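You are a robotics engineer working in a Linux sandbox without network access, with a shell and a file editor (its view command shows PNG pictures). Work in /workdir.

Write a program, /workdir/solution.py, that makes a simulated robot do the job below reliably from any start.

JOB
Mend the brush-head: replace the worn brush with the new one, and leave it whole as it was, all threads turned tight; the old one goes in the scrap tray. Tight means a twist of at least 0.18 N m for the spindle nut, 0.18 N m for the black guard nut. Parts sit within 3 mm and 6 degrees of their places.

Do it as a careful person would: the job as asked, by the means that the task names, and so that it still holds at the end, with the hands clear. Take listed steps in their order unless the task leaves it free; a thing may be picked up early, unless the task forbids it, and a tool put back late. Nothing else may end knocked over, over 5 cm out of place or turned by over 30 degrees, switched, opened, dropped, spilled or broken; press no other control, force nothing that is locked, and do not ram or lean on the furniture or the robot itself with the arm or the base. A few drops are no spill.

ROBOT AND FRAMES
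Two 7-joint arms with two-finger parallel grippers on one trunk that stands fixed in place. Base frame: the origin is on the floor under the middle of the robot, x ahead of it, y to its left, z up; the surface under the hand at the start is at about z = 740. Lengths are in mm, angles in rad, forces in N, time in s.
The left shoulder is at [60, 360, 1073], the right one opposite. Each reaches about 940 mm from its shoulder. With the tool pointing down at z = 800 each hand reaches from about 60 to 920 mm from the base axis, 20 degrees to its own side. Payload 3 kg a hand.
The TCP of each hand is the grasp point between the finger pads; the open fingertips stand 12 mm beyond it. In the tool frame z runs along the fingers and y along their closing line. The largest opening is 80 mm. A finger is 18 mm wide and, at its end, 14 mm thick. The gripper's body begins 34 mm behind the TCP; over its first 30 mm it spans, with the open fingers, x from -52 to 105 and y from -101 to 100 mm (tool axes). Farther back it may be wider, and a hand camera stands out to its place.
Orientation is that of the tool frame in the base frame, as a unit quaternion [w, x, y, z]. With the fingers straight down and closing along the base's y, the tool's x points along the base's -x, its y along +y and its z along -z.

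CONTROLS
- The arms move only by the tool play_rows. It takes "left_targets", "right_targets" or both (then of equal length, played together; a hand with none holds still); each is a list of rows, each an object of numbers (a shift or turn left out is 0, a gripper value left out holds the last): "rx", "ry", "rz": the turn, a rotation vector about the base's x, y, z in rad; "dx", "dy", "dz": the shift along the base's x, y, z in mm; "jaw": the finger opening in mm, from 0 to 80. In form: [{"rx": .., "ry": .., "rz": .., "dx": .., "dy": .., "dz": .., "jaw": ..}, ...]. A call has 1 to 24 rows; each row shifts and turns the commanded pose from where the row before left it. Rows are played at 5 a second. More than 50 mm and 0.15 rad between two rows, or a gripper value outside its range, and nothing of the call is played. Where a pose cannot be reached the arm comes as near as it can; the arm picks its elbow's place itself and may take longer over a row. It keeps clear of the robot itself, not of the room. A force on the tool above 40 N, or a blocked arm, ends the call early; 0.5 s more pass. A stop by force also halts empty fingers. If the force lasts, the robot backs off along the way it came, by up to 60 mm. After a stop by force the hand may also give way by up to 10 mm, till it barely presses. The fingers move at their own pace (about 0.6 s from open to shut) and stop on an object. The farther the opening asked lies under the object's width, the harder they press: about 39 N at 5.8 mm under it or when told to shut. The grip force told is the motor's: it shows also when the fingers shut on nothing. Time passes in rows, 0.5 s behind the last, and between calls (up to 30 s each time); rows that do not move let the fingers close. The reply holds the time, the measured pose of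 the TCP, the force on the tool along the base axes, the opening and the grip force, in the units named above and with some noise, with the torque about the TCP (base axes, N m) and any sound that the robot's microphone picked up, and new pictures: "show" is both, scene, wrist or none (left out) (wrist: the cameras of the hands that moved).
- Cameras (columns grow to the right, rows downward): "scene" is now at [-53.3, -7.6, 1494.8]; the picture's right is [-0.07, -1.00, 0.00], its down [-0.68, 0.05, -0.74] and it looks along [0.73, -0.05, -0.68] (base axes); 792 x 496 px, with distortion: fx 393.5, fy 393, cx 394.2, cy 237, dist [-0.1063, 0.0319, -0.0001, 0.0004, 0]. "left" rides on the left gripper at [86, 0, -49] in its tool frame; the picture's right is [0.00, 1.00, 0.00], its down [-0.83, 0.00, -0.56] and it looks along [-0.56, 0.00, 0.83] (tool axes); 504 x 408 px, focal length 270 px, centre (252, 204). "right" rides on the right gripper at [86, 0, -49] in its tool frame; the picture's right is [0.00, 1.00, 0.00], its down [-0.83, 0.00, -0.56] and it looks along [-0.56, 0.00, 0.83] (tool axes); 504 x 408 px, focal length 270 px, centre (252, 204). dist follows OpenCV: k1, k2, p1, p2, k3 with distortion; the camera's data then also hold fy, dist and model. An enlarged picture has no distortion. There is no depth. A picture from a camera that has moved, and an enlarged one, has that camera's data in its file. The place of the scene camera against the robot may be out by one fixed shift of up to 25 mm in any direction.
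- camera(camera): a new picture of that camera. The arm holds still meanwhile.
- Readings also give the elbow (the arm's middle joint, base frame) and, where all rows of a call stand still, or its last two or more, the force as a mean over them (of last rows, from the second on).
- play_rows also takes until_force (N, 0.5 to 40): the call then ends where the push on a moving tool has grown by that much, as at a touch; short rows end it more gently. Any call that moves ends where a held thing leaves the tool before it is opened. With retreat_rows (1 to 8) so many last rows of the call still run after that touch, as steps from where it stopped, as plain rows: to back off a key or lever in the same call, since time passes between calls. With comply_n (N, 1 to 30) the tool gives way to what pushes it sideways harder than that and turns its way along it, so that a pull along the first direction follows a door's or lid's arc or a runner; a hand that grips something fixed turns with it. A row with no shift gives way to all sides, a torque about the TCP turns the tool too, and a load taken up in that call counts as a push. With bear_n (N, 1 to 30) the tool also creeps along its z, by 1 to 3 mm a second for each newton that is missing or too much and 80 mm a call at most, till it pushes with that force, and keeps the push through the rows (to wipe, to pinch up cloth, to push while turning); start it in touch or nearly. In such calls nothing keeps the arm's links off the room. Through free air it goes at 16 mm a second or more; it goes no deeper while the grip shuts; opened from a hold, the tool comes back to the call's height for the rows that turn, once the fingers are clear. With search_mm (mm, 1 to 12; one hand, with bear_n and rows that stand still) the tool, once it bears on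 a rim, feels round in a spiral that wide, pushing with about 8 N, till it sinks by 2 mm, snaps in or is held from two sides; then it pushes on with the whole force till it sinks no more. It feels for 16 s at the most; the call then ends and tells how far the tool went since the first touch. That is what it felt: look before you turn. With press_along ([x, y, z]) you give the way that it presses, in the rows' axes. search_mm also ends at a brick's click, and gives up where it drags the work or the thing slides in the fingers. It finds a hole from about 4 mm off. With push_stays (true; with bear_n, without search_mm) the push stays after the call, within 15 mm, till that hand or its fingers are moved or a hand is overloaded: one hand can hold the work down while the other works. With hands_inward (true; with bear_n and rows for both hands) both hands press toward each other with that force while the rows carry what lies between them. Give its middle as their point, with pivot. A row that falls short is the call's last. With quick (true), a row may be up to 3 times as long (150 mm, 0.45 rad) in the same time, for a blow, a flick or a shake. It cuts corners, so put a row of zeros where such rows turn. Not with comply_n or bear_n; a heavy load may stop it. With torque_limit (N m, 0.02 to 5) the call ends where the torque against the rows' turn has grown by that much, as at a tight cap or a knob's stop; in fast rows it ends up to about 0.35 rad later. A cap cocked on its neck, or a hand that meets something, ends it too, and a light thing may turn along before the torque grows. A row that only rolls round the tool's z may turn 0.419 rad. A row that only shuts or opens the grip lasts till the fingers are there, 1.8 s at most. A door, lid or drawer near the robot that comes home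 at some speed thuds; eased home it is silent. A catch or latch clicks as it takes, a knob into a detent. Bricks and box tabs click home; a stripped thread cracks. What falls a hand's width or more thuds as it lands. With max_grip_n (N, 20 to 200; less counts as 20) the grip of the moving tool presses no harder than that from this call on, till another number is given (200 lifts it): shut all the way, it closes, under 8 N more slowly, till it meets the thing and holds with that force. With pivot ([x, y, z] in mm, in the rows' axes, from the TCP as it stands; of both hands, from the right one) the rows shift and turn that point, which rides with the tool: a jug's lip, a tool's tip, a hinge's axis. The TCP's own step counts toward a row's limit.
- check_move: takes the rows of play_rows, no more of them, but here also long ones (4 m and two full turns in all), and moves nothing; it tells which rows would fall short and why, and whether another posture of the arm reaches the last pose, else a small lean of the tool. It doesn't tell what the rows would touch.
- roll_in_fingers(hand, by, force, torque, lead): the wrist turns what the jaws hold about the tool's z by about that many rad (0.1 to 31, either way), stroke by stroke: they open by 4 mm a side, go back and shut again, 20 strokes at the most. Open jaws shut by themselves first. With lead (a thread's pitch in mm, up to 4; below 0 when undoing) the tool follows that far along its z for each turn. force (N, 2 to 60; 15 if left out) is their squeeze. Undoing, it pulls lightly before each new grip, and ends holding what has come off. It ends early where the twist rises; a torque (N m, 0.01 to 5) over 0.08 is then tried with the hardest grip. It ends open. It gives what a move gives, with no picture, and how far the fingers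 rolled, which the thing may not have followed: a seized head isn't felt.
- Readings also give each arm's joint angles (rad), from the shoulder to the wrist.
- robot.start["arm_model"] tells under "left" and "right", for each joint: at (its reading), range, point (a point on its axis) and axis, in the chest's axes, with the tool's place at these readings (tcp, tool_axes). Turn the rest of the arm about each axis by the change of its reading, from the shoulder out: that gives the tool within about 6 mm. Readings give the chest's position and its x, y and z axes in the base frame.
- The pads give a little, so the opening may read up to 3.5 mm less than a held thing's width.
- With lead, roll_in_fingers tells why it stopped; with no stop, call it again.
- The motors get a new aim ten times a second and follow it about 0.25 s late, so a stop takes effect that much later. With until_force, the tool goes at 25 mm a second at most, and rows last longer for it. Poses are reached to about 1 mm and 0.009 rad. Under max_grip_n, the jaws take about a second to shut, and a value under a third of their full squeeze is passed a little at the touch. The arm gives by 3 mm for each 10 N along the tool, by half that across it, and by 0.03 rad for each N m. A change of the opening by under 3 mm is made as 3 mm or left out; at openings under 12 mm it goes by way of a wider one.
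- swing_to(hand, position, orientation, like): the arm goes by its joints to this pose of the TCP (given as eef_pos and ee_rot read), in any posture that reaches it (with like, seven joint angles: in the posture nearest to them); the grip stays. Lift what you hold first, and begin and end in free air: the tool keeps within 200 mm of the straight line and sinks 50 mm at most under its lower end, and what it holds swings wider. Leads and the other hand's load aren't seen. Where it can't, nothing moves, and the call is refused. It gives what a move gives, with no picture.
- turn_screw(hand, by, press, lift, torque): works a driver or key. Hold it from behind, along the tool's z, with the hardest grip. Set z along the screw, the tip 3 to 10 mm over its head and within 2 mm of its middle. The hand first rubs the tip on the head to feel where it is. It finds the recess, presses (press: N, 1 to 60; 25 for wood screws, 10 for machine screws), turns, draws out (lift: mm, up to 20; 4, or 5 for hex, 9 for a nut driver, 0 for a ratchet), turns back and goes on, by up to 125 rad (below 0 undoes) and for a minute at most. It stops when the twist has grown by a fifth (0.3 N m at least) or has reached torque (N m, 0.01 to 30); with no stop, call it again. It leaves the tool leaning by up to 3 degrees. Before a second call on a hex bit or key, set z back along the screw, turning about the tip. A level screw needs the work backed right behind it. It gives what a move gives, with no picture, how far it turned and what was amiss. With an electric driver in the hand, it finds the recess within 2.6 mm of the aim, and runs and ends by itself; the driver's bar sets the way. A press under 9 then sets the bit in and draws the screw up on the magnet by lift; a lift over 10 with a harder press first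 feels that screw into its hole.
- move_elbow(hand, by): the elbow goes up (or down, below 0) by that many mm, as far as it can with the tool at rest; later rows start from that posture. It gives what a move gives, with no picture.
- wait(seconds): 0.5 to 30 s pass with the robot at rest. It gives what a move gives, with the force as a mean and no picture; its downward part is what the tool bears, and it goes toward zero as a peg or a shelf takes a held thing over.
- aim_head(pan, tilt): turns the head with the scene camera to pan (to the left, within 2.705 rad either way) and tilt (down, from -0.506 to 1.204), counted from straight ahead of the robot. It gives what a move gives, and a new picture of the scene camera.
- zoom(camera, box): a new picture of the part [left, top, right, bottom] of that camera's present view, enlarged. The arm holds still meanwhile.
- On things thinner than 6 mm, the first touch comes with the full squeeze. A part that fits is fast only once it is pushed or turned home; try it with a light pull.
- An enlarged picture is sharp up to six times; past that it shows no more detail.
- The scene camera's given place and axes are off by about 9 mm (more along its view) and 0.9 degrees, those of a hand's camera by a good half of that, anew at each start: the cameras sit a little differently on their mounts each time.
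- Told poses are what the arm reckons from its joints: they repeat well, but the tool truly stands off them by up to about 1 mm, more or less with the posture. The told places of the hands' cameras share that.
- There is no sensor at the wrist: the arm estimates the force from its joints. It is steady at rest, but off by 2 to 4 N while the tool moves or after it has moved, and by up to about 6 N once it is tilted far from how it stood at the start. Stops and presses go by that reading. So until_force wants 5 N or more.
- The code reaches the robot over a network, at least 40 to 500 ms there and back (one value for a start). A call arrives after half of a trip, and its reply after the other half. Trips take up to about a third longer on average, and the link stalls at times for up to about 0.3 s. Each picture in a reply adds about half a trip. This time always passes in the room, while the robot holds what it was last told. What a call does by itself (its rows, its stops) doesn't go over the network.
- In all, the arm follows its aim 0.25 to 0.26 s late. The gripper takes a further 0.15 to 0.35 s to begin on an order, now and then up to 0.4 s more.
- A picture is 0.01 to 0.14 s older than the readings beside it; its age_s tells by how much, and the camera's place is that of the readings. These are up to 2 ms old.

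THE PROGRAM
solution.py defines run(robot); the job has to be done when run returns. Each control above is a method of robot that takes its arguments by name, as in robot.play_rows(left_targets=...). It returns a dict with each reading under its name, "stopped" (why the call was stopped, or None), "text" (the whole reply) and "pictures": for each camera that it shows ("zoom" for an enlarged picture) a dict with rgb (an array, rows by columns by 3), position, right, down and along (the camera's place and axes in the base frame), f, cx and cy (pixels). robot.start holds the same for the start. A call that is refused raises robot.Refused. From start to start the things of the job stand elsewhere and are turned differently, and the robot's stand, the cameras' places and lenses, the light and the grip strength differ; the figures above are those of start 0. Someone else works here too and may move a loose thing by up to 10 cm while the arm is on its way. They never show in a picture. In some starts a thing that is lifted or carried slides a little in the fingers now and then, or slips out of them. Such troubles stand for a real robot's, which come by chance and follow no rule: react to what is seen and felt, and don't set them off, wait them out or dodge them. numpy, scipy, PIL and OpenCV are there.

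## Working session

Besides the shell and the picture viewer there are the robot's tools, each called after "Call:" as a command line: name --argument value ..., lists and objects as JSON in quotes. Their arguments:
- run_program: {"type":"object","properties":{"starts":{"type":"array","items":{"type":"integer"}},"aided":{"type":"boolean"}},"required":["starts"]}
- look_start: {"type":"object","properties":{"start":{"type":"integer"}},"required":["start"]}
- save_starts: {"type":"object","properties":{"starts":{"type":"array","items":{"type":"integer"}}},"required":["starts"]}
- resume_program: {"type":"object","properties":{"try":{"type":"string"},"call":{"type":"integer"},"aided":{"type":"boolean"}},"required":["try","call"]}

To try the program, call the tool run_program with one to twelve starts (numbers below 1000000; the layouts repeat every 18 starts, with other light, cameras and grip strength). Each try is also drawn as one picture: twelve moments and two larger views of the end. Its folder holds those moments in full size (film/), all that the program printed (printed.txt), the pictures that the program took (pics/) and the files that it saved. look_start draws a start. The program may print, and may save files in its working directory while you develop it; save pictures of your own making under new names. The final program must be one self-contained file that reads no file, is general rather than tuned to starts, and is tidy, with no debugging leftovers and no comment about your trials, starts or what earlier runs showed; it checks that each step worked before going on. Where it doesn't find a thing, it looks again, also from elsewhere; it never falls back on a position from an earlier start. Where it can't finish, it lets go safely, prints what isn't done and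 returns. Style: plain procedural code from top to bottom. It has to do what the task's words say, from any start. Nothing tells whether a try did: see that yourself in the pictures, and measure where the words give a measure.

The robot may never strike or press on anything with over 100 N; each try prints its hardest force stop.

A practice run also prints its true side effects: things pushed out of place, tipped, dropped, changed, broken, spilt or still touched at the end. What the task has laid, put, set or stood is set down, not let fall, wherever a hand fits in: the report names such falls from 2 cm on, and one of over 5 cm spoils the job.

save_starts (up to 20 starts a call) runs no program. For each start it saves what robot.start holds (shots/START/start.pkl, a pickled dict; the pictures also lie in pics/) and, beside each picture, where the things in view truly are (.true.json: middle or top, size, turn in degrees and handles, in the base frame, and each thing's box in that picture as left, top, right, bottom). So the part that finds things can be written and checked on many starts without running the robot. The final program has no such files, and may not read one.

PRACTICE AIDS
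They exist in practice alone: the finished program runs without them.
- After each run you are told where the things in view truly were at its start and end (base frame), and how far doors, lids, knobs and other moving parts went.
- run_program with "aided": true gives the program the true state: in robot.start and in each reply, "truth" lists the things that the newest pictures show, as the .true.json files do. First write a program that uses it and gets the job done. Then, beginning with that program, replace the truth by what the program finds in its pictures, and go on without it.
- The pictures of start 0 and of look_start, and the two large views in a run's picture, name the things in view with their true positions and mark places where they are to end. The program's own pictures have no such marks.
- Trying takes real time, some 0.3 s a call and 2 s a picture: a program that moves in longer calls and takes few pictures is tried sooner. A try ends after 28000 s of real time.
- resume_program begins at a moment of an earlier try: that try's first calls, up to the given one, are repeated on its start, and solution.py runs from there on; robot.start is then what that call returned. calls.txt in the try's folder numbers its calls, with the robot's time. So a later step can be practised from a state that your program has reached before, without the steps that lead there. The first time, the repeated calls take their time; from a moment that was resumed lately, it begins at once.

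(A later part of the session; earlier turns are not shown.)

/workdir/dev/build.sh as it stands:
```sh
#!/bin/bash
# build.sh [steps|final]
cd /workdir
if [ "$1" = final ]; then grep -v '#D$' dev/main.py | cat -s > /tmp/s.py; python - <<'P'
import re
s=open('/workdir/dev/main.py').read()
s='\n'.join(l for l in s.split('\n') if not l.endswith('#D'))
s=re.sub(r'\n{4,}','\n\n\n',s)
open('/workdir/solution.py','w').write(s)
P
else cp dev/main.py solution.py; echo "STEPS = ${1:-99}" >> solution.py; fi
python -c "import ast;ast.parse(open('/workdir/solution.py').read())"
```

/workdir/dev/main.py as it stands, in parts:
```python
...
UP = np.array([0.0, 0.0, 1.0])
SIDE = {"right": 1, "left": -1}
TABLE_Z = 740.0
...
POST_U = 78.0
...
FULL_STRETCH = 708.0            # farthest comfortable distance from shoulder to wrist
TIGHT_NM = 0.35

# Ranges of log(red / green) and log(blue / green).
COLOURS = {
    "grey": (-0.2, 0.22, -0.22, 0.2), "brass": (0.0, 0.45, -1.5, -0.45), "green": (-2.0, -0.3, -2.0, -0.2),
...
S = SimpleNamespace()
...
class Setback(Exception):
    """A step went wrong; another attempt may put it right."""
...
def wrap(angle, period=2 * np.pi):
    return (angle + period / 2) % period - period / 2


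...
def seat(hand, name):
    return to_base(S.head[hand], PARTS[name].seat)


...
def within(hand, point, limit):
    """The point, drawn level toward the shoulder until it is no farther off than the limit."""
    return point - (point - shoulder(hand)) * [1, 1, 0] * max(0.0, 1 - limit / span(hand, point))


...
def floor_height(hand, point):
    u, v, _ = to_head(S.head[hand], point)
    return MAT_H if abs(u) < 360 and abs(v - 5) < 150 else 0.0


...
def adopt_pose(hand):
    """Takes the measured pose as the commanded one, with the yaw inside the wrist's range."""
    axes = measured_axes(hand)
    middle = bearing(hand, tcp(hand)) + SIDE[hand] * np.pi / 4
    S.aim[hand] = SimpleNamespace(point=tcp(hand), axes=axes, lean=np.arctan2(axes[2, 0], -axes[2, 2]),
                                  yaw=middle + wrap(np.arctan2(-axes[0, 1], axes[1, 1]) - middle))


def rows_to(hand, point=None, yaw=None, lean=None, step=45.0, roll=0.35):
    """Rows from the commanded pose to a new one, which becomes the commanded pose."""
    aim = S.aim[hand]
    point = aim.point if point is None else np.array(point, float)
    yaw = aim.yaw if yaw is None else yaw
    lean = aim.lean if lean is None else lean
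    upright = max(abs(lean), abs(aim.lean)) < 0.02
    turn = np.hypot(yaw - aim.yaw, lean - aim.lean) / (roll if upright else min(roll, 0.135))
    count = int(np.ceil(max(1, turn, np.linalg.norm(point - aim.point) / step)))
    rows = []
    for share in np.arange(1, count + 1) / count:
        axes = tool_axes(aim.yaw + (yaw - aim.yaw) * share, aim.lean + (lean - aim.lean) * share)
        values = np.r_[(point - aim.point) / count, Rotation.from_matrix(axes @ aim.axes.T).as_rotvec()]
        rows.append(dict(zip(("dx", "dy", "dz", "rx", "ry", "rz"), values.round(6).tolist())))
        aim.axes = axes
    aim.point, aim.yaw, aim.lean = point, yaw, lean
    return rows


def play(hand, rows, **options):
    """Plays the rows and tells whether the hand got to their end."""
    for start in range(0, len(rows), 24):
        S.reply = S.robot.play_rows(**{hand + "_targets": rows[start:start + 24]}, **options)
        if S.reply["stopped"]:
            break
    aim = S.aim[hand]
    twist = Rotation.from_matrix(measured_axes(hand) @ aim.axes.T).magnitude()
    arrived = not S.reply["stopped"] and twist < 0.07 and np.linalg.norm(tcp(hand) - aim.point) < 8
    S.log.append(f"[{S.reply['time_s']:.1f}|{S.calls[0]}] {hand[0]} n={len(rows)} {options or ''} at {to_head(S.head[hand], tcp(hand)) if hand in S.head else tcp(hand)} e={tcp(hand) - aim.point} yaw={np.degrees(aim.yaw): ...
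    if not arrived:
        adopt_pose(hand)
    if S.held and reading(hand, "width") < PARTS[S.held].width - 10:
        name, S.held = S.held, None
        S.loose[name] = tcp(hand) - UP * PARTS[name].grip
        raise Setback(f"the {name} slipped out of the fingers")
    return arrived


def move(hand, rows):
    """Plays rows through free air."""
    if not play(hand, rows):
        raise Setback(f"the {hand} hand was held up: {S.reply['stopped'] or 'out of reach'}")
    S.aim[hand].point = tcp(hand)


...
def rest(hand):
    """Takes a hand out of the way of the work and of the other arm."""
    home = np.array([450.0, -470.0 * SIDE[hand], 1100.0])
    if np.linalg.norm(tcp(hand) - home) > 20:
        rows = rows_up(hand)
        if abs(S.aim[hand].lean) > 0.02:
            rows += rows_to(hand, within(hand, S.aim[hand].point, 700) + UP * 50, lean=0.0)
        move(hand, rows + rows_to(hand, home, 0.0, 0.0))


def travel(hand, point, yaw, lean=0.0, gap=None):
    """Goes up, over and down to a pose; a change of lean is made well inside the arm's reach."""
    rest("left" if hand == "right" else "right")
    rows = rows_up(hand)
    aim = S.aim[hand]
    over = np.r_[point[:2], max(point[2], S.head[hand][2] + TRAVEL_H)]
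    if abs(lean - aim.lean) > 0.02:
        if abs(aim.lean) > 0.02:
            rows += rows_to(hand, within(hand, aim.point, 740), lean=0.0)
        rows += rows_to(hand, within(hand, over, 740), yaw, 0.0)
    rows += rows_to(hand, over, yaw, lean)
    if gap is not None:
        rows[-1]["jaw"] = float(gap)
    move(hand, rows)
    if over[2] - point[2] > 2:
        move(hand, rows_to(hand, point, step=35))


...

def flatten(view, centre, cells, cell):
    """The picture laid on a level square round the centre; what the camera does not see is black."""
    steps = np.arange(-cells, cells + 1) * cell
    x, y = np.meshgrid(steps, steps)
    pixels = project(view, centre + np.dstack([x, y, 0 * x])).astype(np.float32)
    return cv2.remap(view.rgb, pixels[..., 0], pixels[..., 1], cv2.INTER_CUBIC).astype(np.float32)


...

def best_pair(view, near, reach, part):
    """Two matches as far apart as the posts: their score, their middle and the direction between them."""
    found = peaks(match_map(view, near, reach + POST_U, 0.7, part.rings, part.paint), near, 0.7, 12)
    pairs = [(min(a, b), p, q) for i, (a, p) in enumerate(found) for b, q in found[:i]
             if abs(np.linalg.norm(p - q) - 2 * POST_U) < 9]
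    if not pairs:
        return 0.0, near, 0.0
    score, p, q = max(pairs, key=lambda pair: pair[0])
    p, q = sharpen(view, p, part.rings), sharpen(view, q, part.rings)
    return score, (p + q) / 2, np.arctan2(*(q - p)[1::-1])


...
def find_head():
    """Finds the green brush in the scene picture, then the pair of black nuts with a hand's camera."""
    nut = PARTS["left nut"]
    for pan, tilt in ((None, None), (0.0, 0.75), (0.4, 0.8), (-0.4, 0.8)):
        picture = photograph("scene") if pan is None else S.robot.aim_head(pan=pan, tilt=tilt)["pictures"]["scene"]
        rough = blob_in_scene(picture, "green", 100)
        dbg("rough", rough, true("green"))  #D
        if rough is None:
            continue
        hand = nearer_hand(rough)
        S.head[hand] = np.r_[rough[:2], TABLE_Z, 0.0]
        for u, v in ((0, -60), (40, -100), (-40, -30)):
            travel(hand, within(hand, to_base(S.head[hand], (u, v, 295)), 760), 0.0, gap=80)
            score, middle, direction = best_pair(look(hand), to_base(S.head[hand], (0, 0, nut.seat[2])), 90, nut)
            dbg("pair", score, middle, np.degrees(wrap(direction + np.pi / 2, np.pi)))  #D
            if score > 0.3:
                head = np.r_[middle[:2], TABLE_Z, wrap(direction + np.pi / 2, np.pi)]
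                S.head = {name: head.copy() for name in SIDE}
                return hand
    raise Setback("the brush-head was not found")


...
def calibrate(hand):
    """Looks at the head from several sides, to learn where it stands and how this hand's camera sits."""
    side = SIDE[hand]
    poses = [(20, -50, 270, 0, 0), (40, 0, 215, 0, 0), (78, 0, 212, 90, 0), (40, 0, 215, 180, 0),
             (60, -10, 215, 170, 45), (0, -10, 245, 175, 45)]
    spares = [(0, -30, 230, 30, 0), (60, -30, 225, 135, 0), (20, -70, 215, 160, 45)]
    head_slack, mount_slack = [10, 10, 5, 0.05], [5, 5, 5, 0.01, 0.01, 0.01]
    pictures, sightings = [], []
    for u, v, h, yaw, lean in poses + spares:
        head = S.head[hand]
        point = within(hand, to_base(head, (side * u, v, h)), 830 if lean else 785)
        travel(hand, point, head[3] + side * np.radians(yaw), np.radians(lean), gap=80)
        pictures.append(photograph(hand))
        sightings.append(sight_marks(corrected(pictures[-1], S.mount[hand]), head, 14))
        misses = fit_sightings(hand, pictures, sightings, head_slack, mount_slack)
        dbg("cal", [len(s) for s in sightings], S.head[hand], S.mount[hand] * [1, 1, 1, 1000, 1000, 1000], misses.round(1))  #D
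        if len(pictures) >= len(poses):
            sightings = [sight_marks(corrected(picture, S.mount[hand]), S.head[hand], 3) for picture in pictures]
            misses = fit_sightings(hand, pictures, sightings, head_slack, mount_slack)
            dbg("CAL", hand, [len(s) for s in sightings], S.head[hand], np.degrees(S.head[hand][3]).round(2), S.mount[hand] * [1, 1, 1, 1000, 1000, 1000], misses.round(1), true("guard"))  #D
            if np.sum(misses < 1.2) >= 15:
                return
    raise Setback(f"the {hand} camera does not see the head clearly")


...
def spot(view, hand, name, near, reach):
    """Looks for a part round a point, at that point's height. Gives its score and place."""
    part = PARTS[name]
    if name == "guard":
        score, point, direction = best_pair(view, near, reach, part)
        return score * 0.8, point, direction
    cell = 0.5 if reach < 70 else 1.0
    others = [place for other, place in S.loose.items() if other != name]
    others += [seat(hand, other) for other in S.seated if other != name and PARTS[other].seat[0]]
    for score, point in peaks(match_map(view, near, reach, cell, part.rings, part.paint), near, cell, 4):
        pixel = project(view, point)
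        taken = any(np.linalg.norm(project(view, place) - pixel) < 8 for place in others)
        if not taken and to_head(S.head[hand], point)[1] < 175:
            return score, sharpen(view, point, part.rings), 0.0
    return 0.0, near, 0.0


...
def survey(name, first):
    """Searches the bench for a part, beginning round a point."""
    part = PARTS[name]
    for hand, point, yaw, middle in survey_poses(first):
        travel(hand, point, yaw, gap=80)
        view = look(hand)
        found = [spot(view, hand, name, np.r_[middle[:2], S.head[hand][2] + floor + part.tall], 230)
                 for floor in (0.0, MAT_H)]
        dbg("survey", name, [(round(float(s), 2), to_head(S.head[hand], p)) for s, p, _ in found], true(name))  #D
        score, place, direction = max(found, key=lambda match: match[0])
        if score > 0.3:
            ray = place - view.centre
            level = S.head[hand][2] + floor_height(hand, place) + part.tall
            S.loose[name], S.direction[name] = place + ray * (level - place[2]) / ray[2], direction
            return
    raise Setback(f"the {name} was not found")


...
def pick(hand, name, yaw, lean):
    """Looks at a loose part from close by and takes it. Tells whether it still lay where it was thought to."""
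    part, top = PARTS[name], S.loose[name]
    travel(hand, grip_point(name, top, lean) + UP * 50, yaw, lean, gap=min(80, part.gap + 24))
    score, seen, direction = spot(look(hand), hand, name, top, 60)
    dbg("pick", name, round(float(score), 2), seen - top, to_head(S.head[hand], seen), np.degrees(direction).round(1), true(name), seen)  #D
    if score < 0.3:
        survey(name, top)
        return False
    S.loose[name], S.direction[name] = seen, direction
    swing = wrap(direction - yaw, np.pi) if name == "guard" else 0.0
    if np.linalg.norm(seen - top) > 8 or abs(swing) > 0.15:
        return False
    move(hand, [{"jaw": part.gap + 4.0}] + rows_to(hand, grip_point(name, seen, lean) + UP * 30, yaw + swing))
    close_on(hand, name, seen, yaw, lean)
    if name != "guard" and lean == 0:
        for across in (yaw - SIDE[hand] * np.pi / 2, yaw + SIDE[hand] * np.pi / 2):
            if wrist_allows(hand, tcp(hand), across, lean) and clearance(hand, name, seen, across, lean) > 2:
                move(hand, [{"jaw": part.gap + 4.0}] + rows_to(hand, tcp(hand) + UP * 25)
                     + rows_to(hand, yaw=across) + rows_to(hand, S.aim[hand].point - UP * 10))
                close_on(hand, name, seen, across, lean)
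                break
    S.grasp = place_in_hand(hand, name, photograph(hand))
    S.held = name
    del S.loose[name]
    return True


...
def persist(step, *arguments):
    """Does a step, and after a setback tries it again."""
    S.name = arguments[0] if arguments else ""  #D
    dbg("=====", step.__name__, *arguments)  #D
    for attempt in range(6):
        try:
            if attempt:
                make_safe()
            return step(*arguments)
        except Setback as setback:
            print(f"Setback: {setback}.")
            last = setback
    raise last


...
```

View /tmp/m1.png

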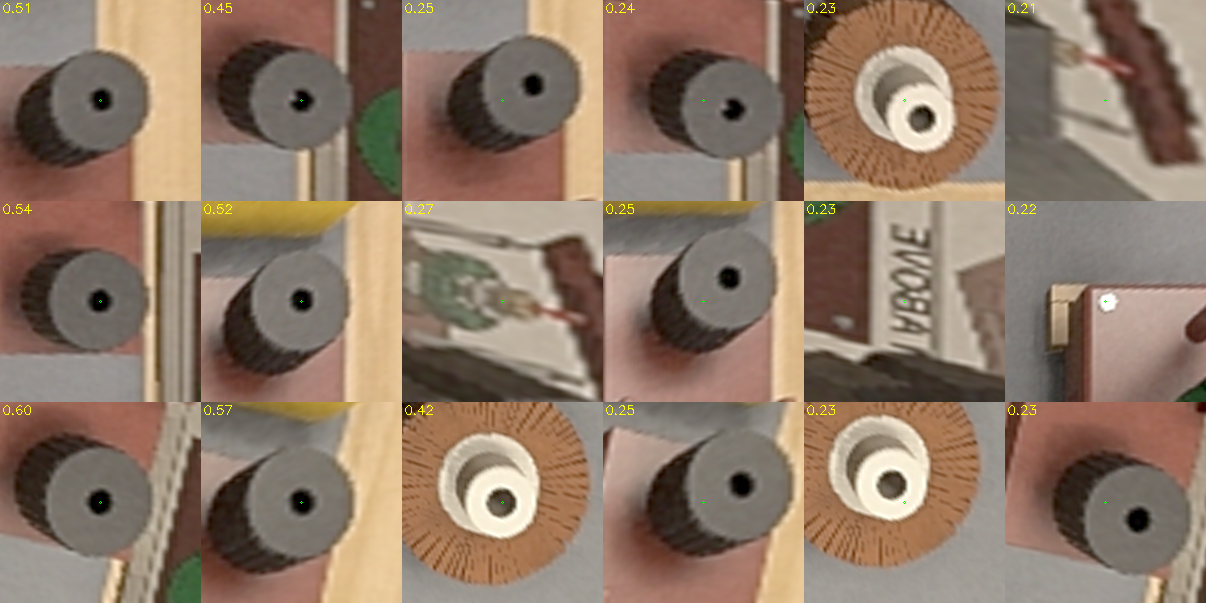

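```bash
cd /workdir; python - <<'E'
s=open('dev/main.py').read()
def rep(a,b,n=1):
    global s
    assert s.count(a)>=1,a
    s=s.replace(a,b)
rep('''def rows_to(hand, point=None, yaw=None, lean=None, step=45.0, roll=0.35):''','''def rows_to(hand, point=None, yaw=None, lean=None, step=45.0, roll=0.135):''')
rep('''    upright = max(abs(lean), abs(aim.lean)) < 0.02
    turn = np.hypot(yaw - aim.yaw, lean - aim.lean) / (roll if upright else min(roll, 0.135))
''','''    only_rolls = max(abs(lean), abs(aim.lean)) < 0.02 and np.linalg.norm(point - aim.point) < 2.5
    turn = np.hypot(yaw - aim.yaw, lean - aim.lean) / (roll if only_rolls else min(roll, 0.135))
''')
rep('''def play(hand, rows, **options):''','''def rows_across(hand, point, yaw):
    """Rows for an upright tool that turn what they can on the way and roll the rest at the end."""
    aim = S.aim[hand]
    most = 0.135 * np.ceil(np.linalg.norm(point - aim.point) / 45)
    rows = rows_to(hand, point, aim.yaw + np.clip(yaw - aim.yaw, -most, most), 0.0)
    return rows + (rows_to(hand, yaw=yaw, roll=0.4) if abs(yaw - aim.yaw) > 1e-6 else [])


def play(hand, rows, **options):''')
rep('''        rows += rows_to(hand, within(hand, over, 740), yaw, 0.0)
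    rows += rows_to(hand, over, yaw, lean)
''','''        rows += rows_across(hand, within(hand, over, 740), yaw)
    upright = max(abs(lean), abs(aim.lean)) < 0.02
    rows += rows_across(hand, over, yaw) if upright else rows_to(hand, over, yaw, lean)
''')
rep('''        move(hand, rows + rows_to(hand, home, 0.0, 0.0))''','''        rows += rows_to(hand, yaw=SIDE[hand] * np.clip(SIDE[hand] * S.aim[hand].yaw, -1.5, 1.5), roll=0.4)
        move(hand, rows + rows_across(hand, home, 0.0))''')
rep('''rows_to(hand, yaw=across) +''','''rows_to(hand, yaw=across, roll=0.4) +''')
rep('''def best_pair(view, near, reach, part):
    """Two matches as far apart as the posts: their score, their middle and the direction between them."""''','''def best_pair(view, near, reach, part):
    """Two matches about as far apart as the posts: their score, their middle and the direction between them."""''')
rep('''- 2 * POST_U) < 9]''','''- 2 * POST_U) < 20]''')
rep('''    return score, (p + q) / 2, np.arctan2(*(q - p)[1::-1])''','''    middle = view.centre + ((p + q) / 2 - view.centre) * 2 * POST_U / np.linalg.norm(p - q)
    return score, middle, np.arctan2(*(q - p)[1::-1])''')
rep('''        return score * 0.8, point, direction''','''        return score * 0.8, on_level(view, point, near[2]), direction''')
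rep('''            ray = place - view.centre
            level = S.head[hand][2] + floor_height(hand, place) + part.tall
            S.loose[name], S.direction[name] = place + ray * (level - place[2]) / ray[2], direction
''','''            level = S.head[hand][2] + floor_height(hand, place) + part.tall
            S.loose[name], S.direction[name] = on_level(view, place, level), direction
''')
rep('''def flatten(''','''def on_level(view, point, z):
    """Where the line of sight to a point crosses a height."""
    return view.centre + (point - view.centre) * (z - view.centre[2]) / (point[2] - view.centre[2])


def flatten(''')
rep('''((0, -60), (40, -100), (-40, -30))''','''((0, -10), (40, -60), (-40, 30))''')
rep('''head = np.r_[middle[:2], TABLE_Z, wrap(direction + np.pi / 2, np.pi)]''','''head = np.r_[middle - UP * nut.seat[2], wrap(direction + np.pi / 2, np.pi)]''')
rep('''S.mount[hand]), head, 14))''','''S.mount[hand]), head, 20))''')
rep('''[10, 10, 5, 0.05], [5, 5, 5, 0.01, 0.01, 0.01]''','''[10, 10, 5, 0.05], [6, 6, 8, 0.01, 0.01, 0.01]''')
rep('''        S.reply = S.robot.play_rows(**{hand + "_targets": rows[start:start + 24]}, **options)
''','''        try:
            S.reply = S.robot.play_rows(**{hand + "_targets": rows[start:start + 24]}, **options)
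        except S.robot.Refused as refusal:
            print(rows[start:start + 24])  #D
            adopt_pose(hand)
            raise Setback(f"a move was refused ({refusal})")
''')
rep('for attempt in range(6):','for attempt in range(ATTEMPTS):')
rep('TIGHT_NM = 0.35\n','TIGHT_NM = 0.35\nATTEMPTS = 6\nATTEMPTS = 3  #D\n')
open('dev/main.py','w').write(s)
E
dev/build.sh 2
```

```text
(no output)
```

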